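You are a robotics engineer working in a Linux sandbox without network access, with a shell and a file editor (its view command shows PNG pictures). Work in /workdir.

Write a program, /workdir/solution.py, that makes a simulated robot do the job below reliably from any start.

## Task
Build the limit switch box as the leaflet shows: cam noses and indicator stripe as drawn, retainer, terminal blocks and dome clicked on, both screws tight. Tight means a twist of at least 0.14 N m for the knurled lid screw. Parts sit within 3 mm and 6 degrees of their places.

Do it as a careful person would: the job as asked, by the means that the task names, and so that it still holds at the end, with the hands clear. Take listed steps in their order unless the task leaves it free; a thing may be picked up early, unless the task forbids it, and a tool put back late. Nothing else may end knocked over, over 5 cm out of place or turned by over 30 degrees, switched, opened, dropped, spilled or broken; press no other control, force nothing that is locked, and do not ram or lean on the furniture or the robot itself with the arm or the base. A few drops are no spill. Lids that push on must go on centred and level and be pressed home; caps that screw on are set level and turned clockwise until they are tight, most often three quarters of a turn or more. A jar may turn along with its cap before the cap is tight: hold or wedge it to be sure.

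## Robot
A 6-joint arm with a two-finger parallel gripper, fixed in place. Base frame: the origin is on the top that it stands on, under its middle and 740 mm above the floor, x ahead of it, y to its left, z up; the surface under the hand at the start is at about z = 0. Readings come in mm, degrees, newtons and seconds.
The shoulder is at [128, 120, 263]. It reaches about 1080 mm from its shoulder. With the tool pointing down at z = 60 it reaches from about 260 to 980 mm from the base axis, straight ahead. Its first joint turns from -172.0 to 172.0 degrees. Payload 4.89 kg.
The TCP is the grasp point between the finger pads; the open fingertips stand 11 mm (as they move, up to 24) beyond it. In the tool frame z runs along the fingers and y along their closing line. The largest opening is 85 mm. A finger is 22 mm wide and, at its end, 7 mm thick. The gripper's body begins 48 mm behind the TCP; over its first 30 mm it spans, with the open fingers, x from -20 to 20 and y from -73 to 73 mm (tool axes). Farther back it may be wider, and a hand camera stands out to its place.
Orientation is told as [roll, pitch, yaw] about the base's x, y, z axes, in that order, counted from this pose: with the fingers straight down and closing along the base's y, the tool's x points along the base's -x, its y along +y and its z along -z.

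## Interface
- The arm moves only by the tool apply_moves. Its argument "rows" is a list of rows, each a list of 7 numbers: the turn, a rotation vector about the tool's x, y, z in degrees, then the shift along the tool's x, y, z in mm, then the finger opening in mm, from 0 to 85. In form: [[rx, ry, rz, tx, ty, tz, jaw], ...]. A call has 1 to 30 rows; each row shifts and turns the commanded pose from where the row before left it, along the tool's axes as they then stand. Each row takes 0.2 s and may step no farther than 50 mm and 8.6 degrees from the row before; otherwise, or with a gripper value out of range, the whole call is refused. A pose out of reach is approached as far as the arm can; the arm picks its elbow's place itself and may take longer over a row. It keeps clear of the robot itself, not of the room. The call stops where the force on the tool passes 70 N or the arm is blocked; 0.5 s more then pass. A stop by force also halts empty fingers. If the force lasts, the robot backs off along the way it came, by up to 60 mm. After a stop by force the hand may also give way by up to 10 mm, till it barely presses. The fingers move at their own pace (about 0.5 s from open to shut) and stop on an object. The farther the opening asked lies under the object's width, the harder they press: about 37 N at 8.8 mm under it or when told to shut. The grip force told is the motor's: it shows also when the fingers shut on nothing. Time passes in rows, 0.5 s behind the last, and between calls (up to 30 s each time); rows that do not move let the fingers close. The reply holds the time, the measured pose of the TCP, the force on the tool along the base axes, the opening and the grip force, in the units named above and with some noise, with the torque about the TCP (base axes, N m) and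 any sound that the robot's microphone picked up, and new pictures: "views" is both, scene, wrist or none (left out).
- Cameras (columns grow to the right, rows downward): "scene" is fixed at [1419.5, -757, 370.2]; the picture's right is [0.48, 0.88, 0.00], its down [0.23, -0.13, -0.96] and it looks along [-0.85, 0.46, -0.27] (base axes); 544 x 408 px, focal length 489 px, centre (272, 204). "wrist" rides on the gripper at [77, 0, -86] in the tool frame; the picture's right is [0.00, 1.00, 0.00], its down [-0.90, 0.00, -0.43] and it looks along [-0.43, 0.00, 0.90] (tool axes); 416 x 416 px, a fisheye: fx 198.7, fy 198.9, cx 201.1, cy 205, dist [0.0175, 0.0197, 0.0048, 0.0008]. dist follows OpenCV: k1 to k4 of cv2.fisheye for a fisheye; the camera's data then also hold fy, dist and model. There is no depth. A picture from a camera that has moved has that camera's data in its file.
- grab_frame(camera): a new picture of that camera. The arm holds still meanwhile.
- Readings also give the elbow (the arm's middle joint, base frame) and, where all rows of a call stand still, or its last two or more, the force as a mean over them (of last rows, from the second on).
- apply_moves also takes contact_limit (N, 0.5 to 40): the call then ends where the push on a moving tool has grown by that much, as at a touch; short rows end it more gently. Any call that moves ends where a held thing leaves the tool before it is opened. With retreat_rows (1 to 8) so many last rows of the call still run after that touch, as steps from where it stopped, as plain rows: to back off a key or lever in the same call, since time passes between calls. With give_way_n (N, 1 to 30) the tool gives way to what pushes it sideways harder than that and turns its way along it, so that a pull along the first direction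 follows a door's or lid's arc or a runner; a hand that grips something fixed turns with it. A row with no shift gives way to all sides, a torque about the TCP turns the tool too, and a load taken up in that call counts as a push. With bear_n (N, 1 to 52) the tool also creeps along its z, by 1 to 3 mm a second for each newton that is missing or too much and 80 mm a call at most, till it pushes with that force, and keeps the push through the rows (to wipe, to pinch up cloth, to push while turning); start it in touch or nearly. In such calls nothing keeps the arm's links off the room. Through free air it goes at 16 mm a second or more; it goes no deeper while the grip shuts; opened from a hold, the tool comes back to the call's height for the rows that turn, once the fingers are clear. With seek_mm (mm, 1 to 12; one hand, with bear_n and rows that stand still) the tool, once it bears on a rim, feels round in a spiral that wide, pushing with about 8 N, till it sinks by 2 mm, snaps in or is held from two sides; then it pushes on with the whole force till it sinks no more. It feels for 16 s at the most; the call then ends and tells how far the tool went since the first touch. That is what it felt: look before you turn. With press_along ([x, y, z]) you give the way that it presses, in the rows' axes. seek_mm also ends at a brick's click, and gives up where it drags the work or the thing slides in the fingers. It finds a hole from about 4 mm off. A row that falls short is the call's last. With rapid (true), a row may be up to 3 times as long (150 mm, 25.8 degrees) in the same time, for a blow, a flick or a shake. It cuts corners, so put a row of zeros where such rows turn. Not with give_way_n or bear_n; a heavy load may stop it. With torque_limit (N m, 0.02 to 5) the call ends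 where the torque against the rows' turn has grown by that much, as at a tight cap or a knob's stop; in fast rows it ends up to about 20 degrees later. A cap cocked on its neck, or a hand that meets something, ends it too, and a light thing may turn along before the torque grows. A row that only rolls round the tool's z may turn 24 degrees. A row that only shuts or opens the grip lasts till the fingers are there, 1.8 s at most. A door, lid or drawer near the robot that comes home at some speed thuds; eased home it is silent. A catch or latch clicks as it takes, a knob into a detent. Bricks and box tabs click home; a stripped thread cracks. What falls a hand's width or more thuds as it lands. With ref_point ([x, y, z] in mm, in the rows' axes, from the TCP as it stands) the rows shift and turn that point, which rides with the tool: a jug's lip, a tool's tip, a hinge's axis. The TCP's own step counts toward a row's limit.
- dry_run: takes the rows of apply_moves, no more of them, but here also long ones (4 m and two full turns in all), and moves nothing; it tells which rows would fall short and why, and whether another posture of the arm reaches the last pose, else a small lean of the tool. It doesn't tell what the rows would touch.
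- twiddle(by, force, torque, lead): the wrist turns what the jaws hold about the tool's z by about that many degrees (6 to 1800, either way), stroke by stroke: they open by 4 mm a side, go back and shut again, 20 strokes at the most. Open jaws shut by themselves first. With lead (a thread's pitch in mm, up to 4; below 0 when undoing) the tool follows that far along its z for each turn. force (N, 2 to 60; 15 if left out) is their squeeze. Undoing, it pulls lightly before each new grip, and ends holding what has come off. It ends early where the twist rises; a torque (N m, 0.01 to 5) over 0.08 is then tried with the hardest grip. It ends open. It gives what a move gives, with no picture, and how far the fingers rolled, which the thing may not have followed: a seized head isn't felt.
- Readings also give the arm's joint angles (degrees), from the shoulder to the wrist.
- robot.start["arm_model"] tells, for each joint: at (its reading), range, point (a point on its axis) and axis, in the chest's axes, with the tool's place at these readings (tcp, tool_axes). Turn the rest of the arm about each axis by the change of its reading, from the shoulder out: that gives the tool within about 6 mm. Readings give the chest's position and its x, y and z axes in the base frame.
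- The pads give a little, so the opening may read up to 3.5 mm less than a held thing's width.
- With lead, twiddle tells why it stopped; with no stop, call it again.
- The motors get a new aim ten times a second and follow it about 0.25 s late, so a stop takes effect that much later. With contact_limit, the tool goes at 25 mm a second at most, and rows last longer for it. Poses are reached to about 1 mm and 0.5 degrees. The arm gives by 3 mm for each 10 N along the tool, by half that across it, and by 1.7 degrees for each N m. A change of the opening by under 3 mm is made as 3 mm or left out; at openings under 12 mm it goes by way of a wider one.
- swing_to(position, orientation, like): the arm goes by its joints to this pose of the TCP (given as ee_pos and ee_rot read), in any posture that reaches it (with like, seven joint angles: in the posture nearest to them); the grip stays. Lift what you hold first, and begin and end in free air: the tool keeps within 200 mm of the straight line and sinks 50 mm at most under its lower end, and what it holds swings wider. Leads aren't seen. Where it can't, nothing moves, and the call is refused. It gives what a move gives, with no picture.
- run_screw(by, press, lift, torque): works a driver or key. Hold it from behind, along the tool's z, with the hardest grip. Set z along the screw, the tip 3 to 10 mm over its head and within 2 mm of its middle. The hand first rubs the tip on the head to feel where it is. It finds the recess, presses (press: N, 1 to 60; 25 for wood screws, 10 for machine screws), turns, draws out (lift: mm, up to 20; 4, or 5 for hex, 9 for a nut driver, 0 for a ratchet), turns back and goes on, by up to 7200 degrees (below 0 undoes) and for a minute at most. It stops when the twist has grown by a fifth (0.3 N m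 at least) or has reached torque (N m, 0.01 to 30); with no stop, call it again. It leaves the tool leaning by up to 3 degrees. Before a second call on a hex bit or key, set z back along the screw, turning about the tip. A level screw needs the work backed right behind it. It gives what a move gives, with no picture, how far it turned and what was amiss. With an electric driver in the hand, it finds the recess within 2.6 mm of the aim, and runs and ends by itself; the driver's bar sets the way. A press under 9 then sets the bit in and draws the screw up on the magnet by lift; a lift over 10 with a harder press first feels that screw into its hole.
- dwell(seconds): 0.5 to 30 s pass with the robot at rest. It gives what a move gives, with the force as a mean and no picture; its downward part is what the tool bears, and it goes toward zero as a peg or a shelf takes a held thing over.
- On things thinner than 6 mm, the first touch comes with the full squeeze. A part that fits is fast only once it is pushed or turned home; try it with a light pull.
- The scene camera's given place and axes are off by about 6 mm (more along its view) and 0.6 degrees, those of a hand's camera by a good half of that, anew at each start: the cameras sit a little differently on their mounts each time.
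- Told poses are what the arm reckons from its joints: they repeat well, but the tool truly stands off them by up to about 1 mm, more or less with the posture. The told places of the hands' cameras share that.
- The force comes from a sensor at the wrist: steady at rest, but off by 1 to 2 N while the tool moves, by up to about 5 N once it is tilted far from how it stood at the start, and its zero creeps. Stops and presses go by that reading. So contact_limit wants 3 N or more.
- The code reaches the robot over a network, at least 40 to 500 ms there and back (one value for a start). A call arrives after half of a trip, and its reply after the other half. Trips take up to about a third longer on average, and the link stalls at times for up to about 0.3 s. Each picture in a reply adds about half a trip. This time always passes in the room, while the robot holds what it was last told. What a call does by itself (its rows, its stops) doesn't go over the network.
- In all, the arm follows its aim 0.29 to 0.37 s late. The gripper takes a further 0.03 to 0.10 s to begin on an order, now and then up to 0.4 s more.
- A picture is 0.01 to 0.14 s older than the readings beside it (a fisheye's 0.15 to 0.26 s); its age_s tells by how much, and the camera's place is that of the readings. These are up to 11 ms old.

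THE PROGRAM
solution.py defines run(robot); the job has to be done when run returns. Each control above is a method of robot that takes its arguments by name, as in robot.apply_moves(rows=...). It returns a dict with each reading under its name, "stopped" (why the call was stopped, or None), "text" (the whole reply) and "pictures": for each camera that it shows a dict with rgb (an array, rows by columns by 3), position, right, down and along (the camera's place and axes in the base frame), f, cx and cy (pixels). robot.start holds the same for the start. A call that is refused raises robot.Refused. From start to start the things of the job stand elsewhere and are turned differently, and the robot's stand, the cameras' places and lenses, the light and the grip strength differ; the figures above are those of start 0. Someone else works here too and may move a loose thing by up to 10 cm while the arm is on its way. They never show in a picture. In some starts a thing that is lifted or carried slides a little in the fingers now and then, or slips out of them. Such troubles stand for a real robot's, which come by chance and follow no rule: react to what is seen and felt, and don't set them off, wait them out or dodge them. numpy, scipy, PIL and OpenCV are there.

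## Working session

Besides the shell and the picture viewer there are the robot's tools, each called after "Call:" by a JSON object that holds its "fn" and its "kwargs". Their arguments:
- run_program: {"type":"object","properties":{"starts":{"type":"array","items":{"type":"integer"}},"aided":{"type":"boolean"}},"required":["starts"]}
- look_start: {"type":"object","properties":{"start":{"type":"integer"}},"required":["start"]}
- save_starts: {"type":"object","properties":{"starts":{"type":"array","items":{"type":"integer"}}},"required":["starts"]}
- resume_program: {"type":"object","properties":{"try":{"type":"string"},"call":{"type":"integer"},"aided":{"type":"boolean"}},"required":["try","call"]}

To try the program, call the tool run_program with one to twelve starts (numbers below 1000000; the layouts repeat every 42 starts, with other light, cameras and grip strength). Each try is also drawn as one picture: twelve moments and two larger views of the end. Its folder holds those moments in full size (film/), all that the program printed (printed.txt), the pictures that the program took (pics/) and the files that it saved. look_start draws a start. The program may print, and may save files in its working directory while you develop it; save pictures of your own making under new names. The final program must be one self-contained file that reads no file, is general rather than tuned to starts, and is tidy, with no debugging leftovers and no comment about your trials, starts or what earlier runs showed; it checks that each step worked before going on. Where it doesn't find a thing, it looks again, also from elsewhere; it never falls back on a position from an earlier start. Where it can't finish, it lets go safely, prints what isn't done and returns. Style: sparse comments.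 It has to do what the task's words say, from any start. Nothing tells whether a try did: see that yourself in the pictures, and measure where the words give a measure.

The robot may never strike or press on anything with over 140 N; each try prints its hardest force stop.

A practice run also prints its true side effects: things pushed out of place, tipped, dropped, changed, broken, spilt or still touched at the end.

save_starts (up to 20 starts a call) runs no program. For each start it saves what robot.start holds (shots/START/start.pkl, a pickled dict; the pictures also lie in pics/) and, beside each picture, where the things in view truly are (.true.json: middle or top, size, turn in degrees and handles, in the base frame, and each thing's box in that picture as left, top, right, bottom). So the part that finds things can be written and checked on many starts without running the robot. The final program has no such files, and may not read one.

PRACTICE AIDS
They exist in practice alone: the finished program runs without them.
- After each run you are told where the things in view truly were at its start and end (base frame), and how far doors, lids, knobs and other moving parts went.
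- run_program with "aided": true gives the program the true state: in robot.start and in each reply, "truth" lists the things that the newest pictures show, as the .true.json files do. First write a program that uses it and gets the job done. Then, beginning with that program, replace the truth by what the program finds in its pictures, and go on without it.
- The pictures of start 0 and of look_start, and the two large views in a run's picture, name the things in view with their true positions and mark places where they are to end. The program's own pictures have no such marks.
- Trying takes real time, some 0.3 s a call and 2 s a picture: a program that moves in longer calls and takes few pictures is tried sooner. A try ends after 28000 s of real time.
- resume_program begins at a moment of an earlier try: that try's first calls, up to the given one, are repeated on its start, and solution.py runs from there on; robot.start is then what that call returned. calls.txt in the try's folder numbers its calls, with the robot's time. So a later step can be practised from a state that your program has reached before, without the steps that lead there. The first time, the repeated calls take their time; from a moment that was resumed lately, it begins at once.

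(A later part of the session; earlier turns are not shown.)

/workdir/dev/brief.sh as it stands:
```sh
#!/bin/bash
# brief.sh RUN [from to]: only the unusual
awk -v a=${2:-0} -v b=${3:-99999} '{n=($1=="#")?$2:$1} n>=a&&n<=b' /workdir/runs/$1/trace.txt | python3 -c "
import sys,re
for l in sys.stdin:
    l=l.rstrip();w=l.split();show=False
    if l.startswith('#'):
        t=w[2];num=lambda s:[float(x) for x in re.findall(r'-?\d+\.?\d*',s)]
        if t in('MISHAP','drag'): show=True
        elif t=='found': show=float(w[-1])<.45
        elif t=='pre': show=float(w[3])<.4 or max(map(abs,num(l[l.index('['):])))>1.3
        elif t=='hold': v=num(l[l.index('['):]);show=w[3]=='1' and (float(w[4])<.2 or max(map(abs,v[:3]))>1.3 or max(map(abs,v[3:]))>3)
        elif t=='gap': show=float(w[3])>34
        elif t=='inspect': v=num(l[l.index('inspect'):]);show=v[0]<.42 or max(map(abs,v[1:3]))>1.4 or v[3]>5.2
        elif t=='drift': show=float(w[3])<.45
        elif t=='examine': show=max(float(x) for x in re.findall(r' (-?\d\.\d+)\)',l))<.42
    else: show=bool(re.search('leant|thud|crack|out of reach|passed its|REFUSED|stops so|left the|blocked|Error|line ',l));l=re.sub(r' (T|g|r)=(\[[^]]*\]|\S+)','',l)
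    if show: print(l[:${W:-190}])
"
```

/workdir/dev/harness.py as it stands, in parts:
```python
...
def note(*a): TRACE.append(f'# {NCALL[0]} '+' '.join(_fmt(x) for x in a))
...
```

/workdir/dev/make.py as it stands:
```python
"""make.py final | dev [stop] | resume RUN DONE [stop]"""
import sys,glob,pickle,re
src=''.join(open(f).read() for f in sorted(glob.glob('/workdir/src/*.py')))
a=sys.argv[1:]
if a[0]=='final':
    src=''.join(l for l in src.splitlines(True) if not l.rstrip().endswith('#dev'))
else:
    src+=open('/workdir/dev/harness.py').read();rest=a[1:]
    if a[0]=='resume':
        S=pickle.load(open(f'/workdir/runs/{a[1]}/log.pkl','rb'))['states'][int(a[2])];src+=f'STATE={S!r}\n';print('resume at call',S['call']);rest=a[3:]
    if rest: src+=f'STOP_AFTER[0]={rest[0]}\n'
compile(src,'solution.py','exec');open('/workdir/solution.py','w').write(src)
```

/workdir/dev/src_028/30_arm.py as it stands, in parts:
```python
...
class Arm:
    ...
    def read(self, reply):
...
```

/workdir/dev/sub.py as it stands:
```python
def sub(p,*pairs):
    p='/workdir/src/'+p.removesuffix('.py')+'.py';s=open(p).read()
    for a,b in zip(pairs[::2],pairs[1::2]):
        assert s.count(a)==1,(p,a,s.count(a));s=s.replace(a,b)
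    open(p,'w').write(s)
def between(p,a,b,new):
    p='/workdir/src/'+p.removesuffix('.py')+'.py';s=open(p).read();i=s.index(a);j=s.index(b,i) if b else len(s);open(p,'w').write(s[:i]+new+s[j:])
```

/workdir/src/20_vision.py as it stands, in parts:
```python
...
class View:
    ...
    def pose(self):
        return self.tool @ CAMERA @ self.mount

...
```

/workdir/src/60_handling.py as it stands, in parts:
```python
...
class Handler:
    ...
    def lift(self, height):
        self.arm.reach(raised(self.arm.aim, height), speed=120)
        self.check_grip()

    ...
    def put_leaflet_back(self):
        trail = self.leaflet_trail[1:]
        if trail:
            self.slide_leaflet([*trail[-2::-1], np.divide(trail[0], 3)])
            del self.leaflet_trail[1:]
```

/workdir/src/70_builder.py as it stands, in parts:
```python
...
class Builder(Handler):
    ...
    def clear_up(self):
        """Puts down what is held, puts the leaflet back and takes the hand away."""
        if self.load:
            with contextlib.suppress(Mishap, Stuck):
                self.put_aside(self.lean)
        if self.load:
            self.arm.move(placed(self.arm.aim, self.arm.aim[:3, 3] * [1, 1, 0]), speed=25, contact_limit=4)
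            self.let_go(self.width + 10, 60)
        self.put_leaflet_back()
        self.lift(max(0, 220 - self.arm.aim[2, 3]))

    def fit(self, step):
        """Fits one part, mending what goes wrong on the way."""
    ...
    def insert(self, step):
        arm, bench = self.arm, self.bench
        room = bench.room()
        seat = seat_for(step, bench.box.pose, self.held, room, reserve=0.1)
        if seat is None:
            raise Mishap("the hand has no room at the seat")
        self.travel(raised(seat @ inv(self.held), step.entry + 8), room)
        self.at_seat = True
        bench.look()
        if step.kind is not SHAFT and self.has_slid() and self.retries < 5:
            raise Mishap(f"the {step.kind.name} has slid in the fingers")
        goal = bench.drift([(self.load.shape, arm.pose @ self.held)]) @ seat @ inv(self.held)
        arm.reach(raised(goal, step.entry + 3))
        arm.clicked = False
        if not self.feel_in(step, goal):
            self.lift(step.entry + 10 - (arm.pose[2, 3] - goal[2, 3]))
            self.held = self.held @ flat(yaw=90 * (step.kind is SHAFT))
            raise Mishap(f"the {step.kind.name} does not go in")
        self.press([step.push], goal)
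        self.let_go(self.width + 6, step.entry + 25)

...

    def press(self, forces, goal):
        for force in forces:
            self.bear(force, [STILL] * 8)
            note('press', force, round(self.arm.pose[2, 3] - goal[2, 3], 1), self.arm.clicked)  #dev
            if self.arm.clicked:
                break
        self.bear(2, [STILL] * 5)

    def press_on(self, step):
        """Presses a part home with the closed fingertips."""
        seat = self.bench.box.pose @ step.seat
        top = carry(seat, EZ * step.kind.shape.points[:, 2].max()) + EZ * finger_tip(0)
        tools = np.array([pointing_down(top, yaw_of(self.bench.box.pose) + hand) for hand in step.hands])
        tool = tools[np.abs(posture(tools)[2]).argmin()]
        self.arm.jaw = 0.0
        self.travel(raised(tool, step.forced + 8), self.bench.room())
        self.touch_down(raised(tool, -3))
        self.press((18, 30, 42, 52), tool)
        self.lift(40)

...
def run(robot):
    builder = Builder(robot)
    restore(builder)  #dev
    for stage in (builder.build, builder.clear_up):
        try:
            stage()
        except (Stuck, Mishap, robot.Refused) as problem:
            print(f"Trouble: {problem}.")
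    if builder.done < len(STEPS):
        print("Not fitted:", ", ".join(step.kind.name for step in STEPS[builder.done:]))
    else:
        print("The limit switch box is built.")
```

```bash
cd /workdir && python3 - <<'E'
exec(open('dev/sub.py').read())
sub('70_builder',
'self.press([step.push], goal)','self.press([step.push])',
'def press(self, forces, goal):','def press(self, forces):',
"round(self.arm.pose[2, 3] - goal[2, 3], 1), self.arm.clicked)","round(self.arm.pose[2, 3], 1), self.arm.clicked)",
'self.press((18, 30, 42, 52), tool)','self.press((18, 30, 42, 52))',
'''"""Puts down what is held, puts the leaflet back and takes the hand away."""''','''"""Puts down what is held, takes the hand away and puts the leaflet back."""''',
'''        self.put_leaflet_back()
        self.lift(max(0, 220 - self.arm.aim[2, 3]))
''','''        self.lift(max(0, 220 - self.arm.aim[2, 3]))
        self.put_leaflet_back()
''',
'''        except (Stuck, Mishap, robot.Refused) as problem:
''','''        except Exception as problem:
            note('TROUBLE', traceback.format_exc())  #dev
''')
E
python3 dev/make.py dev; sed -i "s/if t in('MISHAP','drag')/if t in('MISHAP','drag','TROUBLE','edging')/" dev/brief.sh
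```

```text
(no output)
```

Call:
{"fn": "run_program", "kwargs": {"starts": [200,201,202,203,204,205,206,207,208,209,210,211], "aided": true}}

```text
start 200: the program ran to its end; ended at 2051 s after 792 calls; force stops 0; side effects: none; picture: runs/029_start200/film.png
truly, at the start (base frame, mm): shaft bush middle [562.0, -528.0, 9.0], turned -96.0 degrees; cam shaft middle [665.0, -255.0, 51.0], turned 0.0 degrees; red cam middle [898.0, -479.0, 5.0], turned 169.0 degrees; cam spacer middle [594.0, -192.0, 5.0], turned 87.0 degrees; green cam middle [651.0, -449.0, 5.0], turned 92.0 degrees; microswitch middle [241.0, -297.0, 5.0], turned -175.0 degrees; microswitch middle [341.0, -217.0, 5.0], turned -10.0 degrees; switch insulator middle [114.0, -642.0, 4.0], turned 149.0 degrees; switch box lid middle [445.0, -583.0, 30.0], turned 46.0 degrees; indicator drum middle [764.0, -152.0, 8.0], turned -44.0 degrees; switch retainer middle [120.0, -360.0, 6.0], turned -8.0 degrees; grey terminal block middle [633.0, -319.0, 8.0], turned -115.0 degrees; blue terminal block middle [899.0, -382.0, 8.0], turned 117.0 degrees; yellow terminal block middle [490.0, -451.0, 8.0], turned -144.0 degrees; knurled lid screw middle [778.0, -502.0, 6.0], turned 47.0 degrees; knurled lid screw middle [797.0, -375.0, 6.0], turned -66.0 degrees
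truly, at the end (base frame, mm): switch box lid middle [500.0, -370.0, 64.0], turned 0.0 degrees; indicator drum middle [500.0, -370.0, 101.0], turned 0.0 degrees; knurled lid screw middle [572.0, -370.0, 59.0], turned 86.0 degrees; knurled lid screw middle [428.0, -370.0, 59.0], turned 118.0 degrees; clear dome middle [500.0, -370.0, 102.0], turned 49.0 degrees; limit switch box leaflet middle [467.0, -33.0, 133.0], turned -6.0 degrees
The limit switch box is built.
calls 792 pics 239 real 2807 cpu 186 done 17 mishaps 4

start 201: the program ran to its end; ended at 1734 s after 694 calls; force stops 0; side effects: none; picture: runs/029_start201/film.png
truly, at the start (base frame, mm): shaft bush middle [698.0, -277.0, 9.0], turned 60.0 degrees; cam shaft middle [715.0, -205.0, 51.0], turned 0.0 degrees; red cam middle [669.0, -466.0, 5.0], turned 105.0 degrees; cam spacer middle [751.0, -566.0, 5.0], turned 78.0 degrees; green cam middle [621.0, -472.0, 5.0], turned 65.0 degrees; microswitch middle [333.0, -559.0, 5.0], turned -148.0 degrees; microswitch middle [452.0, -192.0, 5.0], turned 176.0 degrees; switch insulator middle [304.0, -182.0, 4.0], turned 27.0 degrees; switch box lid middle [320.0, -340.0, 30.0], turned 114.0 degrees; indicator drum middle [816.0, -370.0, 8.0], turned -170.0 degrees; grey terminal block middle [735.0, -506.0, 8.0], turned 72.0 degrees; blue terminal block middle [552.0, -436.0, 8.0], turned -105.0 degrees; yellow terminal block middle [809.0, -323.0, 8.0], turned -97.0 degrees; knurled lid screw middle [657.0, -336.0, 6.0], turned 94.0 degrees; knurled lid screw middle [709.0, -346.0, 6.0], turned -63.0 degrees; clear dome middle [515.0, -166.0, 13.0], turned -12.0 degrees
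truly, at the end (base frame, mm): switch box lid middle [550.0, -320.0, 64.0], turned 180.0 degrees; indicator drum middle [549.0, -320.0, 101.0], turned 180.0 degrees; knurled lid screw middle [478.0, -320.0, 59.0], turned 115.0 degrees; knurled lid screw middle [622.0, -320.0, 59.0], turned 151.0 degrees; clear dome middle [550.0, -320.0, 102.0], turned -40.0 degrees; limit switch box leaflet middle [583.0, -8.0, 133.0], turned 4.0 degrees
The limit switch box is built.
calls 694 pics 198 real 2611 cpu 173 done 17 mishaps 1

start 202: the program ran to its end; ended at 2763 s after 1144 calls; force stops 0; side effects: none; picture: runs/029_start202/film.png
truly, at the start (base frame, mm): shaft bush middle [565.0, -491.0, 9.0], turned 49.0 degrees; cam shaft middle [665.0, -255.0, 51.0], turned 0.0 degrees; red cam middle [473.0, -300.0, 5.0], turned -150.0 degrees; cam spacer middle [647.0, -367.0, 5.0], turned -135.0 degrees; green cam middle [894.0, -409.0, 5.0], turned 97.0 degrees; microswitch middle [210.0, -302.0, 5.0], turned 165.0 degrees; microswitch middle [297.0, -631.0, 5.0], turned -13.0 degrees; switch insulator middle [323.0, -474.0, 4.0], turned 115.0 degrees; switch box lid middle [451.0, -595.0, 30.0], turned -72.0 degrees; indicator drum middle [454.0, -246.0, 8.0], turned 33.0 degrees; switch retainer middle [265.0, -556.0, 6.0], turned 27.0 degrees; grey terminal block middle [548.0, -583.0, 8.0], turned -175.0 degrees; blue terminal block middle [762.0, -87.0, 8.0], turned -85.0 degrees; yellow terminal block middle [644.0, -454.0, 8.0], turned 57.0 degrees; knurled lid screw middle [840.0, -562.0, 6.0], turned -107.0 degrees; knurled lid screw middle [693.0, -530.0, 6.0], turned -33.0 degrees
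truly, at the end (base frame, mm): switch box lid middle [500.0, -370.0, 64.0], turned 0.0 degrees; indicator drum middle [501.0, -370.0, 101.0], turned 0.0 degrees; knurled lid screw middle [572.0, -370.0, 59.0], turned 82.0 degrees; knurled lid screw middle [428.0, -370.0, 59.0], turned 114.0 degrees; clear dome middle [500.0, -370.0, 103.0], turned -108.0 degrees; limit switch box leaflet middle [374.0, -44.0, 133.0], turned 8.0 degrees
Trouble: the dome was not found.
Not fitted: dome
calls 1144 pics 397 real 3353 cpu 248 done 16 mishaps 5

start 203: the program ran to its end; ended at 1949 s after 752 calls; force stops 0; side effects: none; picture: runs/029_start203/film.png
truly, at the start (base frame, mm): shaft bush middle [814.0, -205.0, 9.0], turned -8.0 degrees; cam shaft middle [615.0, -255.0, 51.0], turned 0.0 degrees; red cam middle [520.0, -513.0, 5.0], turned -90.0 degrees; cam spacer middle [420.0, -499.0, 5.0], turned 134.0 degrees; green cam middle [590.0, -412.0, 5.0], turned -119.0 degrees; microswitch middle [276.0, -690.0, 5.0], turned -54.0 degrees; microswitch middle [254.0, -534.0, 5.0], turned -143.0 degrees; switch insulator middle [293.0, -363.0, 4.0], turned 170.0 degrees; switch box lid middle [118.0, -262.0, 30.0], turned -23.0 degrees; indicator drum middle [730.0, -380.0, 8.0], turned 69.0 degrees; switch retainer middle [196.0, -458.0, 6.0], turned -1.0 degrees; grey terminal block middle [495.0, -244.0, 8.0], turned -161.0 degrees; blue terminal block middle [790.0, -337.0, 8.0], turned -157.0 degrees; yellow terminal block middle [634.0, -348.0, 8.0], turned 162.0 degrees; knurled lid screw middle [432.0, -225.0, 6.0], turned -71.0 degrees; knurled lid screw middle [733.0, -646.0, 6.0], turned 89.0 degrees
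truly, at the end (base frame, mm): switch box lid middle [450.0, -370.0, 64.0], turned 0.0 degrees; indicator drum middle [450.0, -370.0, 101.0], turned 0.0 degrees; knurled lid screw middle [378.0, -370.0, 59.0], turned 116.0 degrees; knurled lid screw middle [522.0, -370.0, 59.0], turned 83.0 degrees; clear dome middle [450.0, -370.0, 102.0], turned -10.0 degrees; limit switch box leaflet middle [491.0, -13.0, 133.0], turned 0.0 degrees
The limit switch box is built.
calls 752 pics 228 real 2742 cpu 166 done 17 mishaps 3

start 204: the program ran to its end; ended at 1767 s after 675 calls; force stops 0; side effects: none; picture: runs/029_start204/film.png
truly, at the start (base frame, mm): shaft bush middle [558.0, -130.0, 9.0], turned -147.0 degrees; cam shaft middle [715.0, -205.0, 51.0], turned 0.0 degrees; red cam middle [632.0, -212.0, 5.0], turned -78.0 degrees; cam spacer middle [711.0, -306.0, 5.0], turned -154.0 degrees; green cam middle [941.0, -323.0, 5.0], turned -168.0 degrees; microswitch middle [385.0, -358.0, 5.0], turned -14.0 degrees; microswitch middle [537.0, -472.0, 5.0], turned 23.0 degrees; switch insulator middle [413.0, -508.0, 4.0], turned -100.0 degrees; switch box lid middle [320.0, -239.0, 30.0], turned -24.0 degrees; indicator drum middle [753.0, -468.0, 8.0], turned 85.0 degrees; switch retainer middle [202.0, -274.0, 6.0], turned -21.0 degrees; grey terminal block middle [521.0, -177.0, 8.0], turned -144.0 degrees; blue terminal block middle [867.0, -298.0, 8.0], turned -166.0 degrees; yellow terminal block middle [868.0, -183.0, 8.0], turned -50.0 degrees; knurled lid screw middle [771.0, -99.0, 6.0], turned 12.0 degrees; knurled lid screw middle [650.0, -345.0, 13.0], turned -38.0 degrees
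truly, at the end (base frame, mm): switch box lid middle [550.0, -320.0, 64.0], turned 0.0 degrees; indicator drum middle [550.0, -320.0, 101.0], turned 0.0 degrees; knurled lid screw middle [622.0, -320.0, 59.0], turned 113.0 degrees; knurled lid screw middle [478.0, -320.0, 59.0], turned 101.0 degrees; clear dome middle [550.0, -320.0, 102.0], turned -102.0 degrees; limit switch box leaflet middle [450.0, 10.0, 133.0], turned 1.0 degrees
The limit switch box is built.
calls 675 pics 193 real 2657 cpu 147 done 17 mishaps 0

start 205: the program ran to its end; ended at 1934 s after 688 calls; force stops 0; side effects: none; picture: runs/029_start205/film.png
truly, at the start (base frame, mm): shaft bush middle [509.0, -549.0, 9.0], turned 108.0 degrees; cam shaft middle [715.0, -255.0, 51.0], turned 0.0 degrees; red cam middle [719.0, -441.0, 5.0], turned 167.0 degrees; cam spacer middle [894.0, -398.0, 5.0], turned 107.0 degrees; green cam middle [967.0, -290.0, 5.0], turned 128.0 degrees; microswitch middle [478.0, -635.0, 5.0], turned 161.0 degrees; microswitch middle [339.0, -586.0, 5.0], turned -160.0 degrees; switch insulator middle [195.0, -490.0, 4.0], turned 44.0 degrees; switch box lid middle [326.0, -342.0, 30.0], turned 179.0 degrees; indicator drum middle [704.0, -313.0, 8.0], turned -87.0 degrees; switch retainer middle [171.0, -413.0, 6.0], turned 29.0 degrees; grey terminal block middle [845.0, -322.0, 8.0], turned -45.0 degrees; blue terminal block middle [579.0, -508.0, 8.0], turned -55.0 degrees; yellow terminal block middle [978.0, -203.0, 8.0], turned 107.0 degrees; knurled lid screw middle [471.0, -285.0, 6.0], turned -173.0 degrees; knurled lid screw middle [858.0, -251.0, 6.0], turned 67.0 degrees
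truly, at the end (base frame, mm): switch box lid middle [550.0, -370.0, 64.0], turned 180.0 degrees; indicator drum middle [550.0, -370.0, 101.0], turned 0.0 degrees; knurled lid screw middle [622.0, -370.0, 59.0], turned 73.0 degrees; knurled lid screw middle [478.0, -370.0, 59.0], turned 115.0 degrees; clear dome middle [550.0, -370.0, 102.0], turned -116.0 degrees; limit switch box leaflet middle [617.0, -43.0, 133.0], turned -3.0 degrees
The limit switch box is built.
calls 688 pics 191 real 2647 cpu 153 done 17 mishaps 2

start 206: the program ran to its end; ended at 1712 s after 696 calls; force stops 0; side effects: none; picture: runs/029_start206/film.png
truly, at the start (base frame, mm): shaft bush middle [512.0, -318.0, 9.0], turned 61.0 degrees; cam shaft middle [785.0, -226.0, 51.0], turned -45.0 degrees; red cam middle [802.0, -458.0, 5.0], turned -132.0 degrees; cam spacer middle [550.0, -465.0, 5.0], turned 58.0 degrees; green cam middle [824.0, -388.0, 5.0], turned -104.0 degrees; microswitch middle [569.0, -342.0, 5.0], turned -91.0 degrees; microswitch middle [677.0, -130.0, 5.0], turned -5.0 degrees; switch insulator middle [189.0, -91.0, 4.0], turned -161.0 degrees; switch box lid middle [368.0, -81.0, 30.0], turned -19.0 degrees; indicator drum middle [731.0, -457.0, 8.0], turned 90.0 degrees; switch retainer middle [416.0, 27.0, 6.0], turned -36.0 degrees; grey terminal block middle [678.0, -374.0, 8.0], turned 100.0 degrees; blue terminal block middle [792.0, -517.0, 8.0], turned -164.0 degrees; yellow terminal block middle [495.0, -378.0, 8.0], turned -58.0 degrees; knurled lid screw middle [703.0, -309.0, 6.0], turned 4.0 degrees; knurled lid screw middle [909.0, -330.0, 6.0], turned -1.0 degrees
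truly, at the end (base frame, mm): switch box lid middle [587.0, -191.0, 64.0], turned -45.0 degrees; indicator drum middle [588.0, -191.0, 101.0], turned 135.0 degrees; knurled lid screw middle [638.0, -242.0, 59.0], turned 110.0 degrees; knurled lid screw middle [536.0, -140.0, 59.0], turned 134.0 degrees; clear dome middle [587.0, -191.0, 102.0], turned 134.0 degrees; limit switch box leaflet middle [732.0, 124.0, 133.0], turned -37.0 degrees
The limit switch box is built.
calls 696 pics 203 real 2545 cpu 165 done 17 mishaps 2

start 207: the program ran to its end; ended at 2060 s after 789 calls; force stops 0; side effects: none; picture: runs/029_start207/film.png
truly, at the start (base frame, mm): shaft bush middle [358.0, -375.0, 9.0], turned -8.0 degrees; cam shaft middle [665.0, -255.0, 51.0], turned 0.0 degrees; red cam middle [481.0, -247.0, 5.0], turned -94.0 degrees; cam spacer middle [548.0, -272.0, 5.0], turned 144.0 degrees; green cam middle [787.0, -429.0, 5.0], turned 103.0 degrees; microswitch middle [195.0, -229.0, 5.0], turned -96.0 degrees; microswitch middle [388.0, -555.0, 5.0], turned -178.0 degrees; switch insulator middle [298.0, -391.0, 4.0], turned -40.0 degrees; switch box lid middle [101.0, -314.0, 30.0], turned -3.0 degrees; indicator drum middle [932.0, -414.0, 8.0], turned -64.0 degrees; switch retainer middle [199.0, -569.0, 6.0], turned -30.0 degrees; grey terminal block middle [607.0, -482.0, 8.0], turned -100.0 degrees; blue terminal block middle [640.0, -392.0, 8.0], turned -154.0 degrees; yellow terminal block middle [901.0, -559.0, 8.0], turned 6.0 degrees; knurled lid screw middle [673.0, -479.0, 6.0], turned 160.0 degrees; knurled lid screw middle [858.0, -548.0, 6.0], turned 62.0 degrees
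truly, at the end (base frame, mm): switch box lid middle [500.0, -370.0, 64.0], turned 0.0 degrees; indicator drum middle [500.0, -371.0, 101.0], turned 0.0 degrees; knurled lid screw middle [428.0, -370.0, 59.0], turned 116.0 degrees; knurled lid screw middle [572.0, -370.0, 59.0], turned 120.0 degrees; clear dome middle [500.0, -370.0, 102.0], turned -49.0 degrees; limit switch box leaflet middle [626.0, -111.0, 133.0], turned -2.0 degrees
The limit switch box is built.
calls 789 pics 234 real 2795 cpu 168 done 17 mishaps 4

start 208: the program ran to its end; ended at 2055 s after 725 calls; force stops 0; side effects: none; picture: runs/029_start208/film.png
truly, at the start (base frame, mm): shaft bush middle [928.0, -319.0, 9.0], turned 61.0 degrees; cam shaft middle [715.0, -255.0, 51.0], turned 0.0 degrees; red cam middle [787.0, -181.0, 5.0], turned -146.0 degrees; cam spacer middle [876.0, -489.0, 5.0], turned -103.0 degrees; green cam middle [861.0, -420.0, 5.0], turned 67.0 degrees; microswitch middle [426.0, -529.0, 5.0], turned 129.0 degrees; microswitch middle [320.0, -561.0, 5.0], turned -177.0 degrees; switch insulator middle [230.0, -545.0, 4.0], turned 11.0 degrees; switch box lid middle [572.0, -235.0, 30.0], turned 12.0 degrees; indicator drum middle [790.0, -573.0, 8.0], turned 70.0 degrees; switch retainer middle [241.0, -481.0, 6.0], turned -9.0 degrees; grey terminal block middle [1006.0, -431.0, 8.0], turned -112.0 degrees; blue terminal block middle [545.0, -471.0, 8.0], turned -131.0 degrees; yellow terminal block middle [718.0, -466.0, 8.0], turned -170.0 degrees; knurled lid screw middle [693.0, -393.0, 6.0], turned -80.0 degrees; knurled lid screw middle [616.0, -517.0, 6.0], turned -130.0 degrees
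truly, at the end (base frame, mm): switch box lid middle [550.0, -370.0, 64.0], turned 0.0 degrees; indicator drum middle [550.0, -371.0, 101.0], turned 0.0 degrees; knurled lid screw middle [622.0, -370.0, 59.0], turned 86.0 degrees; knurled lid screw middle [478.0, -370.0, 59.0], turned 118.0 degrees; clear dome middle [550.0, -370.0, 102.0], turned 31.0 degrees; limit switch box leaflet middle [551.0, -38.0, 133.0], turned -2.0 degrees
The limit switch box is built.
calls 725 pics 210 real 2731 cpu 159 done 17 mishaps 1

start 209: the program ran to its end; ended at 1955 s after 730 calls; force stops 0; side effects: none; picture: runs/029_start209/film.png
truly, at the start (base frame, mm): shaft bush middle [729.0, -337.0, 9.0], turned 165.0 degrees; cam shaft middle [615.0, -255.0, 51.0], turned 0.0 degrees; red cam middle [650.0, -638.0, 5.0], turned 73.0 degrees; cam spacer middle [759.0, -462.0, 5.0], turned -20.0 degrees; green cam middle [595.0, -353.0, 5.0], turned 163.0 degrees; microswitch middle [566.0, -525.0, 5.0], turned -83.0 degrees; microswitch middle [364.0, -591.0, 5.0], turned 106.0 degrees; switch insulator middle [374.0, -500.0, 4.0], turned 176.0 degrees; switch box lid middle [239.0, -274.0, 30.0], turned 133.0 degrees; indicator drum middle [917.0, -508.0, 8.0], turned 40.0 degrees; switch retainer middle [157.0, -403.0, 6.0], turned -4.0 degrees; grey terminal block middle [781.0, -398.0, 8.0], turned 42.0 degrees; blue terminal block middle [769.0, -232.0, 8.0], turned -78.0 degrees; yellow terminal block middle [651.0, -432.0, 8.0], turned 65.0 degrees; knurled lid screw middle [422.0, -307.0, 11.0], turned 159.0 degrees; knurled lid screw middle [844.0, -504.0, 6.0], turned -27.0 degrees
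truly, at the end (base frame, mm): switch box lid middle [450.0, -370.0, 64.0], turned -180.0 degrees; indicator drum middle [450.0, -370.0, 101.0], turned 0.0 degrees; knurled lid screw middle [378.0, -370.0, 59.0], turned 62.0 degrees; knurled lid screw middle [522.0, -370.0, 59.0], turned 85.0 degrees; clear dome middle [450.0, -370.0, 102.0], turned -170.0 degrees; limit switch box leaflet middle [512.0, -65.0, 133.0], turned -1.0 degrees
The limit switch box is built.
calls 730 pics 207 real 2708 cpu 155 done 17 mishaps 1

start 210: the program ran to its end; ended at 1661 s after 669 calls; force stops 0; side effects: none; picture: runs/029_start210/film.png
truly, at the start (base frame, mm): shaft bush middle [542.0, -410.0, 9.0], turned 140.0 degrees; cam shaft middle [715.0, -205.0, 51.0], turned 0.0 degrees; red cam middle [772.0, -499.0, 5.0], turned 19.0 degrees; cam spacer middle [708.0, -455.0, 5.0], turned -35.0 degrees; green cam middle [745.0, -348.0, 5.0], turned 97.0 degrees; microswitch middle [595.0, -541.0, 5.0], turned 81.0 degrees; microswitch middle [474.0, -175.0, 5.0], turned 122.0 degrees; switch insulator middle [449.0, -422.0, 4.0], turned 57.0 degrees; switch box lid middle [290.0, -202.0, 30.0], turned -7.0 degrees; indicator drum middle [919.0, -429.0, 8.0], turned 111.0 degrees; switch retainer middle [311.0, -418.0, 6.0], turned -5.0 degrees; grey terminal block middle [859.0, -245.0, 8.0], turned -103.0 degrees; blue terminal block middle [913.0, -107.0, 8.0], turned 170.0 degrees; yellow terminal block middle [914.0, -56.0, 8.0], turned 177.0 degrees; knurled lid screw middle [731.0, -153.0, 6.0], turned -67.0 degrees; knurled lid screw middle [894.0, -336.0, 6.0], turned 118.0 degrees
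truly, at the end (base frame, mm): cam shaft middle [550.0, -320.0, 58.0], turned -1.0 degrees; green cam middle [550.0, -322.0, 59.0], turned -1.0 degrees; microswitch middle [513.0, -320.0, 58.0], turned -2.0 degrees; microswitch middle [513.0, -320.0, 40.0], turned 0.0 degrees; switch insulator middle [510.0, -320.0, 49.0], turned -180.0 degrees; switch box lid middle [290.0, -202.0, 30.0], turned -7.0 degrees; indicator drum middle [919.0, -429.0, 8.0], turned 111.0 degrees; switch retainer middle [311.0, -418.0, 6.0], turned -5.0 degrees; grey terminal block middle [859.0, -245.0, 8.0], turned -103.0 degrees; blue terminal block middle [913.0, -107.0, 8.0], turned 170.0 degrees; yellow terminal block middle [914.0, -56.0, 8.0], turned 177.0 degrees; knurled lid screw middle [731.0, -153.0, 6.0], turned -67.0 degrees; knurled lid screw middle [894.0, -336.0, 6.0], turned 118.0 degrees; clear dome middle [584.0, -166.0, 13.0], turned 151.0 degrees; limit switch box leaflet middle [555.0, 14.0, 133.0], turned -2.0 degrees
Trouble: the microswitch was not found.
Not fitted: microswitch, retainer, blue terminal block, yellow terminal block, grey terminal block, lid, lid screw, lid screw, indicator drum, dome
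calls 669 pics 282 real 2203 cpu 228 done 7 mishaps 6

start 211: the program ran to its end; ended at 1965 s after 697 calls; force stops 1, the hardest at 89 N; side effects: none; picture: runs/029_start211/film.png
truly, at the start (base frame, mm): shaft bush middle [535.0, -219.0, 9.0], turned -151.0 degrees; cam shaft middle [665.0, -255.0, 51.0], turned 0.0 degrees; red cam middle [706.0, -359.0, 5.0], turned -156.0 degrees; cam spacer middle [462.0, -485.0, 5.0], turned -8.0 degrees; green cam middle [601.0, -232.0, 5.0], turned -139.0 degrees; microswitch middle [251.0, -601.0, 5.0], turned -52.0 degrees; microswitch middle [471.0, -567.0, 5.0], turned 72.0 degrees; switch insulator middle [391.0, -236.0, 4.0], turned 154.0 degrees; switch box lid middle [317.0, -418.0, 30.0], turned -126.0 degrees; indicator drum middle [735.0, -517.0, 8.0], turned 151.0 degrees; switch retainer middle [90.0, -441.0, 6.0], turned -10.0 degrees; grey terminal block middle [874.0, -313.0, 8.0], turned -101.0 degrees; blue terminal block middle [837.0, -235.0, 8.0], turned -156.0 degrees; yellow terminal block middle [642.0, -347.0, 8.0], turned 151.0 degrees; knurled lid screw middle [857.0, -372.0, 6.0], turned -17.0 degrees; knurled lid screw middle [526.0, -284.0, 6.0], turned -170.0 degrees
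truly, at the end (base frame, mm): switch box lid middle [500.0, -370.0, 64.0], turned 180.0 degrees; indicator drum middle [499.0, -369.0, 101.0], turned 180.0 degrees; knurled lid screw middle [428.0, -370.0, 59.0], turned 115.0 degrees; knurled lid screw middle [572.0, -370.0, 59.0], turned 84.0 degrees; clear dome middle [500.0, -370.0, 102.0], turned 164.0 degrees; limit switch box leaflet middle [403.0, -39.0, 133.0], turned 0.0 degrees
The limit switch box is built.
calls 697 pics 202 real 2795 cpu 149 done 17 mishaps 1
```

```bash
cd /workdir; for s in 200 201 202 203 204 205 206 207 208 209 210 211; do echo == $s; W=170 bash dev/brief.sh 029_start$s | head -32; done
```

```text
== 200
# 117 inspect bush 0.68 [ 0.5 -0.8  5.7] [-0.4 -0.1  0. ]
# 246 pre 0.01 0.53 [-3.2  0.   0. ]
# 246 MISHAP the microswitch is not where it was
# 250 examine [ 240.7 -297.1    4.1] {microswi:(0.07 0.02)}
# 585 drift 0.25 [0.1 0.1 0. ] -0.03
607 apply_m {n:5, j:0} t=1384.0 p=[747.6, -533.8, 65.9] F=[0.68, 0.03, -0.24] o=0.0 stopped in row 5: the held thing left the tool; the commanded pose is now the measured
# 607 MISHAP the lid screw has left the fingers
# 624 MISHAP the lid screw has slid in the fingers
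# 642 MISHAP the lid screw has slid in the fingers
# 669 inspect lid screw 0.61 [1.1 1.5 3. ] [ 1.  -0.7  0. ]
== 201
# 113 inspect shaft 0.39 [-0.2 -0.3 -1.8] [-0.1  0.3  2.4]
# 266 MISHAP the fingers did not close on the retainer
# 270 examine [ 152.5 -302.5    5.4] {retainer:(0.04 -0.11)}
# 524 drag [36.  0.  0.]
# 554 pre 0.55 0.62 [-0.2 -1.4 -0.3]
== 202
# 119 inspect bush 0.75 [ 0.5 -0.1  5.7] [ 0.1 -0.3 -0. ]
# 572 drift 0.44 [-0.7  0.8  0.6] -0.03
# 625 hold 1 0.66 [0.2 1.7 0.2] [-1.4 -0.   1.7]
# 704 inspect dome 0.19 [-0.8  1.9  9.2] [-0.9 -0.5 -0. ]
# 782 MISHAP the dome was not found
# 836 examine [836.2  15.   12. ] {microswi:(0.27 0.24), dome:(0.36 0.36)}
# 836 found dome [825.6  10.8  20.2] -78 90 0.36
# 836 MISHAP the dome can't be reached
# 858 examine [813.3   8.3  20.2] {dome:(0.01 0.0)}
# 937 MISHAP the dome was not found
# 980 examine [827.5 -13.8  12. ] {spacer:(0.27 0.16), microswi:(0.25 0.21), dome:(0.24 0.24)}
# 1018 examine [830.  -28.8  12. ] {microswi:(0.19 0.13), dome:(0.2 0.2)}
# 1054 MISHAP the dome was not found
# 1126 MISHAP the dome was not found
# 1126 TROUBLE Traceback (most recent call last):
== 203
# 277 MISHAP the microswitch has slid in the fingers
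# 473 pre 0.09 0.78 [ 5.3  2.9 -0. ]
# 473 MISHAP the lid is not where it was
# 477 examine [ 117.8 -261.9   28.7] {lid:(0.14 0.14)}
# 530 pre 0.59 0.61 [ 2.7  0.4 -0.5]
# 530 MISHAP the lid screw is not where it was
== 204
# 172 inspect red cam 0.6 [-1.5  0.1 -0. ] [ 0.4 -0.4 -1.6]
# 198 inspect spacer 0.57 [2.  0.3 0.9] [-0.3  0.  -0. ]
# 593 inspect lid screw 0.66 [-1.6  0.3 -0.8] [0.2 1.3 0. ]
== 205
# 77 inspect bush 0.64 [ 0.6 -0.5  6.2] [-0.2  0.2  0. ]
# 95 pre 0.38 0.49 [0.3 0.1 0. ]
# 112 inspect shaft 0.39 [-0.  -0.2 -3.4] [-0.6  0.2  2.1]
# 442 found grey terminal block [ 853.2 -314.2    7.5] -44 90 0.44
# 456 found grey terminal block [ 513.  -570.    -0.5] 129 0 0.42
# 498 MISHAP the lid has slid in the fingers
# 584 MISHAP the lid screw has sunk in the fingers
# 626 inspect lid screw 0.56 [-1.6  0.2 -1. ] [ 0.4  1.2 -0. ]
== 206
# 80 inspect bush 0.64 [ 0.4 -0.   5.6] [-0.1 -0.2  0. ]
# 170 pre 0.0 0.74 [-4.2  2.2 -0. ]
# 170 MISHAP the green cam is not where it was
# 174 examine [ 823.7 -388.2    4. ] {green ca:(0.01 -0.06)}
# 445 found grey terminal block [ 628.6 -411.    -0.5] 112 0 0.42
# 575 MISHAP the lid screw has slid in the fingers
# 589 hold 1 0.54 [0.5 2.2 0.6] [-1.6 -0.   1.4]
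# 592 hold 1 0.53 [-0.  -1.4 -0. ] [ 0.   0.  -2.2]
== 207
# 105 inspect bush 0.68 [ 0.5 -0.8  5.8] [-0.3 -0.1  0. ]
# 197 pre 0.01 0.79 [-2.1  4.   0. ]
# 197 MISHAP the green cam is not where it was
# 201 examine [ 786.7 -429.5    4.1] {green ca:(0.03 -0.03)}
233 apply_m {n:19, j:48} t=514.4 p=[194.6, -230.0, 111.1] F=[1.4, -1.7, -1.1] o=48.0 out of reach, approached as far as the arm can: row 15 (row 15: the arm would meet th
# 233 MISHAP the arm was stopped on its way
# 455 hold 1 0.18 [ 0. -0.  0.] [-0.   0.   0.3]
# 455 MISHAP the yellow terminal block has slid in the fingers
# 534 MISHAP the arm finds no free way
# 578 drift 0.35 [-0.   0.1  0. ] -0.02
# 665 pre 0.57 0.6 [-1.5 -0.6  0. ]
# 672 hold 1 0.53 [-0.2 -2.4 -0. ] [ 0.  0. -4.]
# 674 gap 52.9 [-0.  -0.1]
# 686 inspect lid screw 0.63 [-1.5  0.9  2.5] [0.4 1.  0. ]
== 208
# 175 inspect shaft 0.41 [ 0.4 -0.5 -1.1] [-0.1 -0.3 -0.8]
# 520 drift 0.27 [-0.1  0.2  0. ] 0.0
# 613 inspect lid screw 0.63 [-1.6  1.  -0.9] [0.5 1.2 0. ]
# 624 pre 0.04 0.83 [-5.3  2.3  0. ]
# 624 MISHAP the indicator drum is not where it was
# 633 examine [ 790.1 -573.3    7.4] {indicato:(0.03 -0.08)}
== 209
# 103 inspect bush 0.69 [ 0.1 -0.7  5.4] [-0.2  0.1  0. ]
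# 199 MISHAP the fingers did not close on the green cam
# 203 examine [ 595.1 -352.9    3.9] {green ca:(0.02 -0.05)}
== 210
# 75 inspect bush 0.72 [ 0.5 -0.4  5.6] [-0.4 -0.2 -0. ]
241 apply_m {n:17, j:0} t=550.8 p=[508.2, -320.2, 100.4] F=[-0.04, -0.1, 0.38] o=0.0 stopped in row 17: the held thing left the tool; the commanded pose is now the measur
# 241 MISHAP the microswitch has left the fingers
# 253 examine [ 862.5 -245.    12. ] {spacer:(0.34 0.28), microswi:(0.19 0.19)}
# 303 examine [ 906.2 -358.8   12. ] {shaft:(0.31 0.31), microswi:(0.23 0.23), insulato:(0.37 0.37), grey ter:(0.28 0.28), lid scre:(0.37 0.37), dome:(0.1 0.1)}
# 311 examine [ 885. -320.   12.] {shaft:(0.3 0.3), microswi:(0.2 0.17), insulato:(0.3 0.28), grey ter:(0.17 0.17), lid scre:(0.37 0.37), dome:(0.15 0.14)}
# 315 examine [ 908.8 -363.8   12. ] {shaft:(0.26 0.26), microswi:(0.24 0.24), insulato:(0.27 0.27), grey ter:(0.28 0.28), lid scre:(0.28 0.28), dome:(0.09 0.09)}
# 359 MISHAP the microswitch was not found
# 441 MISHAP the microswitch was not found
# 517 MISHAP the microswitch was not found
# 593 MISHAP the microswitch was not found
# 668 MISHAP the microswitch was not found
# 668 TROUBLE Traceback (most recent call last):
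== 211
# 436 MISHAP the yellow terminal block has slid in the fingers
527 apply_m {bear_n:8.0, n:8, j:0} t=1305.6 p=[499.6, -368.9, 101.7] F=[1.55, -2.63, 2.79] o=47.5 stops so far: 1, the hardest at 89 N | stopped in row 7: the force on th
# 583 inspect lid screw 0.61 [ 1.2  1.6 -1.5] [ 0.8 -0.3 -0. ]
```

```bash
cd /workdir && cat dev/f.sh; echo; sh dev/f.sh 029_start210 226 246 210; echo; sh dev/f.sh 029_start202 682 706 210; echo; sh dev/f.sh 029_start211 515 534 260; echo; sh dev/f.sh 029_start200 600 612 210
```

```text
awk -v a=$2 -v b=$3 '{n=($1=="#")?$2:$1} n>=a&&n<=b' /workdir/runs/$1/trace.txt | sed 's/ T=\[[^]]*\]//; s/ t=[0-9.]*//; s/apply_m //; s/contact_limit/cl/' | cut -c1-${4:-150}; echo

226 {n:6, j:85} p=[545.6, -320.0, 127.5] r=[0.2, -14.9, 0.1] F=[0.48, -0.57, 0.33] o=85.0 g=0.0 
227 pic 74
228 {n:19, j:85} p=[492.5, -351.5, 127.9] r=[0.0, -15.0, -119.7] F=[-0.19, 0.11, 0.59] o=85.0 g=0.1 
229 pic 75
# 229 inspect insulator 0.82 [ 0.1 -0.2  0. ] [ 0.3 -0.3  0.9]
# 229 CHECKPOINT 7 t 520.6 real 776 cpu 45
230 {n:10, j:85} p=[577.4, -573.2, 90.4] r=[0.0, -15.0, -119.7] F=[-0.21, -0.21, 0.51] o=85.0 g=0.1 
231 pic 76
232 {n:19, j:85} p=[631.1, -541.7, 90.5] r=[0.1, -15.1, 0.3] F=[-0.1, -0.58, 0.05] o=85.0 g=0.2 
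233 pic 77
# 233 examine [ 595.  -542.5   12. ] {spacer:(0.25 0.25), microswi:(0.65 0.65)}
# 233 found microswitch [ 594.2 -543.9   -0.3] 81 0 0.65
# 233 fitting 2 0 0 48
234 {n:17, j:48} p=[594.5, -543.8, 64.1] r=[-0.2, 0.0, -99.3] F=[0.1, 0.13, 0.18] o=47.9 g=0.0 
235 pic 78
# 235 pre 0.67 0.65 [-0.1 -0.2 -0. ]
236 {n:4, j:48} p=[594.4, -543.5, 52.2] r=[-0.2, 0.1, -99.3] F=[0.05, -0.07, 0.31] o=47.9 g=0.1 
237 {cl:6, n:8, j:48} p=[594.5, -543.6, 24.3] r=[-0.2, 0.0, -99.3] F=[0.0, -0.02, 0.38] o=47.9 g=0.0 
238 {n:3, j:0} p=[594.5, -543.6, 24.4] r=[-0.2, 0.0, -99.3] F=[-0.02, -0.07, 0.6] o=33.9 g=37.7 
# 238 closed 33.9 33.9 37.7
239 pic 79
# 239 hold 1 0.57 [ 0.7 -0.1  0. ] [-0.  -0.  -0.2]
240 {n:5, j:0} p=[594.3, -543.6, 64.0] r=[-0.2, 0.0, -99.3] F=[-0.23, 0.3, 0.2] o=33.9 g=37.3 
241 {n:17, j:0} p=[508.2, -320.2, 100.4] r=[-0.3, 0.1, 179.8] F=[-0.04, -0.1, 0.38] o=0.0 g=30.1 stopped in row 17: the held thing left the tool; the commanded pose is now the measured one
# 241 MISHAP the microswitch has left the fingers
242 {n:22, j:85} p=[508.6, -404.4, 280.3] r=[-0.2, -0.1, -62.2] F=[-0.1, 0.28, 0.04] o=85.0 g=0.0 
243 pic 80
244 {n:6, j:85} p=[424.4, -404.5, 279.8] r=[-0.2, -0.2, -68.0] F=[0.0, 0.26, 0.11] o=85.0 g=0.1 
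245 pic 81
246 {n:16, j:85} p=[507.7, -487.8, 279.4] r=[0.2, -0.2, -157.2] F=[-0.21, 0.12, 0.21] o=85.0 g=0.1 


682 {n:10, j:85} p=[325.8, -196.8, 90.1] r=[0.2, -15.0, 159.6] F=[0.12, 1.31, 0.83] o=85.1 g=0.1 
683 pic 194
684 {n:19, j:85} p=[365.5, -245.0, 91.0] r=[0.0, -15.3, -80.3] F=[-0.35, 0.85, 2.16] o=85.1 g=0.0 
685 pic 195
# 685 examine [ 358.8 -210.    12. ] {shaft:(0.08 0.08), insulato:(0.19 0.19), grey ter:(0.16 0.16), lid scre:(0.11 0.11), dome:(0.6 0.6)}
# 685 found dome [ 359.6 -211.9   -1.5] -1 0 0.6
# 685 fitting 0 0 0 55
686 {n:8, j:55} p=[360.1, -211.4, 70.5] r=[-0.1, 0.0, -60.2] F=[-0.34, 0.73, 2.16] o=55.1 g=0.0 
687 pic 196
# 687 pre 0.53 0.6 [-0.6  0.4  0.6]
688 {n:4, j:55} p=[359.9, -211.1, 58.1] r=[-0.1, 0.0, -60.2] F=[-0.41, 0.97, 2.25] o=55.1 g=0.0 
689 {cl:6, n:8, j:55} p=[360.1, -211.7, 30.5] r=[-0.1, 0.0, -60.2] F=[-0.04, 0.88, 1.74] o=55.1 g=0.1 
690 {n:3, j:36} p=[360.0, -211.7, 30.6] r=[-0.1, 0.0, -60.2] F=[-0.14, 1.12, 2.25] o=41.6 g=24.3 
# 690 closed 41.2 41.6 24.3
691 pic 197
# 691 hold 1 0.59 [ 0.9 -0.1 -0.1] [ 0. -0.  0.]
692 {n:5, j:36} p=[360.0, -211.4, 70.4] r=[-0.1, 0.0, -60.2] F=[-0.32, 0.95, 1.51] o=41.6 g=24.1 
693 {n:10, j:36} p=[499.6, -372.0, 151.7] r=[-0.1, 0.0, -60.2] F=[-0.04, 0.65, 1.53] o=41.6 g=24.4 
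694 pic 198
# 694 hold 1 0.38 [-0.1 -0.1 -0. ] [-0. -0.  0.]
# 694 hold 29 0.43 [-0.8 -0.   0. ] [-0.  -1.3 -0.1]
# 694 drift 0.57 [ 0.2  0.3 -0.1] -0.05
695 {n:4, j:36} p=[499.9, -372.2, 146.4] r=[-0.1, 0.0, -60.2] F=[-0.39, 0.87, 1.48] o=41.6 g=24.5 
696 {cl:5, n:8, j:36} p=[499.9, -371.7, 121.1] r=[-0.1, 0.0, -60.2] F=[-0.4, 1.3, 1.8] o=41.6 g=24.8 stopped in row 8: touch
# 696 gap 0.3 [-0.5 -0.2]
697 {bear_n:8.0, n:8, j:36} p=[500.0, -371.8, 121.0] r=[-0.1, 0.0, -60.2] F=[-1.5, 2.52, 7.01] o=41.6 g=23.9 
# 697 press 8.0 121.0 False
698 {bear_n:2, n:5, j:36} p=[500.1, -371.6, 121.9] r=[-0.1, 0.0, -60.2] F=[-0.77, 1.58, 3.03] o=41.6 g=24.7 
699 {n:3, j:48} p=[500.1, -371.6, 121.8] r=[-0.1, 0.0, -60.2] F=[-0.5, 1.09, 1.85] o=47.5 g=0.0 
700 {n:5, j:48} p=[500.1, -371.5, 169.5] r=[-0.1, 0.0, -60.2] F=[-0.62, 1.05, 1.44] o=47.5 g=0.0 
701 {n:6, j:85} p=[517.5, -402.6, 179.9] r=[0.0, -15.1, -60.1] F=[0.02, 0.18, 2.49] o=85.1 g=0.1 
702 pic 199
703 {n:19, j:85} p=[463.7, -370.9, 180.3] r=[0.2, -15.1, 179.9] F=[0.01, 0.71, 1.27] o=85.1 g=0.0 
704 pic 200
# 704 inspect dome 0.19 [-0.8  1.9  9.2] [-0.9 -0.5 -0. ]
705 {n:11, j:85} p=[499.8, -371.5, 280.6] r=[0.1, 0.1, -150.1] F=[-0.34, 0.91, 1.5] o=85.1 g=0.0 
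706 pic 201


515 pic 155
# 515 examine [ 316.8 -418.    28.4] {lid:(0.76 0.76)}
# 515 found lid [ 317.2 -417.6   -0.9] -126 0 0.76
# 515 fitting 0 0 0 62
516 {n:6, j:62} p=[317.4, -417.6, 107.7] r=[0.1, -0.1, -75.1] F=[-0.02, -0.26, -0.48] o=62.4 g=0.1 
517 pic 156
# 517 pre 0.79 0.76 [-0.1 -0.   0.1]
518 {n:4, j:62} p=[317.4, -417.0, 95.4] r=[0.1, -0.1, -75.1] F=[0.1, -0.41, 0.18] o=62.4 g=0.2 
519 {cl:6, n:8, j:62} p=[317.2, -417.1, 67.2] r=[0.1, -0.1, -75.1] F=[0.07, 0.58, -0.41] o=62.4 g=0.1 
520 {n:3, j:0} p=[317.1, -416.9, 67.3] r=[0.1, 0.0, -75.0] F=[-0.15, 0.38, -0.35] o=47.5 g=51.3 
# 520 closed 47.6 47.5 51.3
521 pic 157
# 521 hold 1 0.72 [ 0.5  0.1 -0. ] [ 0.  0. -0.]
522 {n:5, j:0} p=[317.0, -416.4, 107.6] r=[0.1, 0.0, -75.0] F=[-0.26, -0.08, -3.51] o=47.5 g=51.8 
523 {n:14, j:0} p=[500.0, -369.2, 141.5] r=[0.1, 0.2, -129.3] F=[-0.16, -0.43, -3.51] o=47.5 g=51.5 
524 pic 158
# 524 hold 1 0.69 [ 0.1 -0.1 -0. ] [-0.  -0.   0.1]
# 524 hold 29 0.69 [ 0. -0. -0.] [-0.  -0.1  0. ]
# 524 drift 0.7 [-0.2  1.7 -0.1] 0.05
525 {n:4, j:0} p=[499.7, -368.2, 136.4] r=[0.1, 0.2, -129.3] F=[-0.12, -0.69, -3.1] o=47.5 g=51.9 
526 {cl:5, n:10, j:0} p=[499.6, -368.4, 101.6] r=[0.5, 0.1, -128.9] F=[1.3, -2.3, -3.1] o=47.5 g=51.9 stopped in row 10: touch
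# 526 gap 0.1 [-0.1 -1. ]
527 {bear_n:8.0, n:8, j:0} p=[499.6, -368.9, 101.7] r=[0.7, 0.1, -128.8] F=[1.55, -2.63, 2.79] o=47.5 g=51.7 stops so far: 1, the hardest at 89 N | stopped in row 7: the force on the tool passed its limit at 89 N (the readings are from after the stop); the com
# 527 press 8.0 101.7 False
528 {bear_n:2, n:5, j:0} p=[500.2, -369.4, 101.7] r=[0.5, 0.0, -128.9] F=[-0.71, -1.84, -1.16] o=47.5 g=51.9 
529 {n:3, j:54} p=[500.2, -369.5, 101.7] r=[0.1, 0.1, -128.9] F=[-0.5, -0.79, -0.81] o=54.0 g=0.1 
530 {n:6, j:54} p=[500.2, -369.0, 158.4] r=[0.2, 0.1, -128.9] F=[-0.08, -0.38, -0.07] o=54.0 g=0.0 
531 {n:7, j:85} p=[481.8, -400.3, 141.7] r=[-0.2, -14.9, -119.9] F=[0.64, -1.45, -0.08] o=85.3 g=0.0 
532 pic 159
533 {n:19, j:85} p=[535.1, -369.2, 141.8] r=[0.2, -15.2, 0.0] F=[-0.82, 1.16, -0.88] o=85.3 g=0.0 
534 pic 160
# 534 inspect lid 0.74 [ 0.3  0.2 -0.2] [ 0.3  0.2 -0.2]
# 534 CHECKPOINT 13 t 1320.0 real 1997 cpu 107


600 pic 186
# 600 examine [ 775. -505.   12.] {shaft:(0.29 0.29), insulato:(0.36 0.34), grey ter:(0.22 0.22), lid scre:(0.6 0.6), dome:(0.2 0.2)}
# 600 found lid screw [ 801.2 -477.2    1.5] -44 83 0.6
# 600 fitting 60 48 -35 31
601 {n:13, j:31} p=[748.4, -533.9, 65.1] r=[0.3, 48.1, -133.5] F=[0.98, 0.0, 0.01] o=30.7 g=0.0 
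602 pic 187
# 602 pre 0.65 0.6 [-0.9 -0.3 -0.1]
603 {n:4, j:31} p=[747.5, -533.2, 53.8] r=[0.3, 48.1, -133.5] F=[0.68, -0.25, -0.08] o=30.7 g=0.1 
604 {cl:6, n:8, j:31} p=[747.4, -533.3, 25.9] r=[0.3, 48.1, -133.5] F=[1.08, -0.33, 0.15] o=30.7 g=0.0 
605 {n:3, j:0} p=[747.4, -533.4, 26.0] r=[0.3, 48.1, -133.5] F=[1.15, -0.46, 0.39] o=17.2 g=48.0 
# 605 closed 17.2 17.2 48.0
606 pic 188
# 606 hold 1 0.61 [ 0.2 -0.4  0.2] [-0.2 -0.   0.1]
607 {n:5, j:0} p=[747.6, -533.8, 65.9] r=[0.3, 48.0, -133.5] F=[0.68, 0.03, -0.24] o=0.0 g=37.9 stopped in row 5: the held thing left the tool; the commanded pose is now the measured one
# 607 MISHAP the lid screw has left the fingers
608 {n:15, j:85} p=[662.8, -533.5, 280.5] r=[0.1, 0.0, -151.7] F=[-0.41, -0.13, -0.37] o=85.1 g=0.1 
609 pic 189
610 {n:6, j:85} p=[663.8, -449.6, 279.6] r=[0.1, 0.1, -146.9] F=[-0.05, -0.28, -0.38] o=84.8 g=0.1 
611 pic 190
612 {n:10, j:85} p=[765.7, -397.1, 90.8] r=[0.0, -15.0, -140.2] F=[-0.06, 0.38, 0.1] o=84.8 g=0.1 
```

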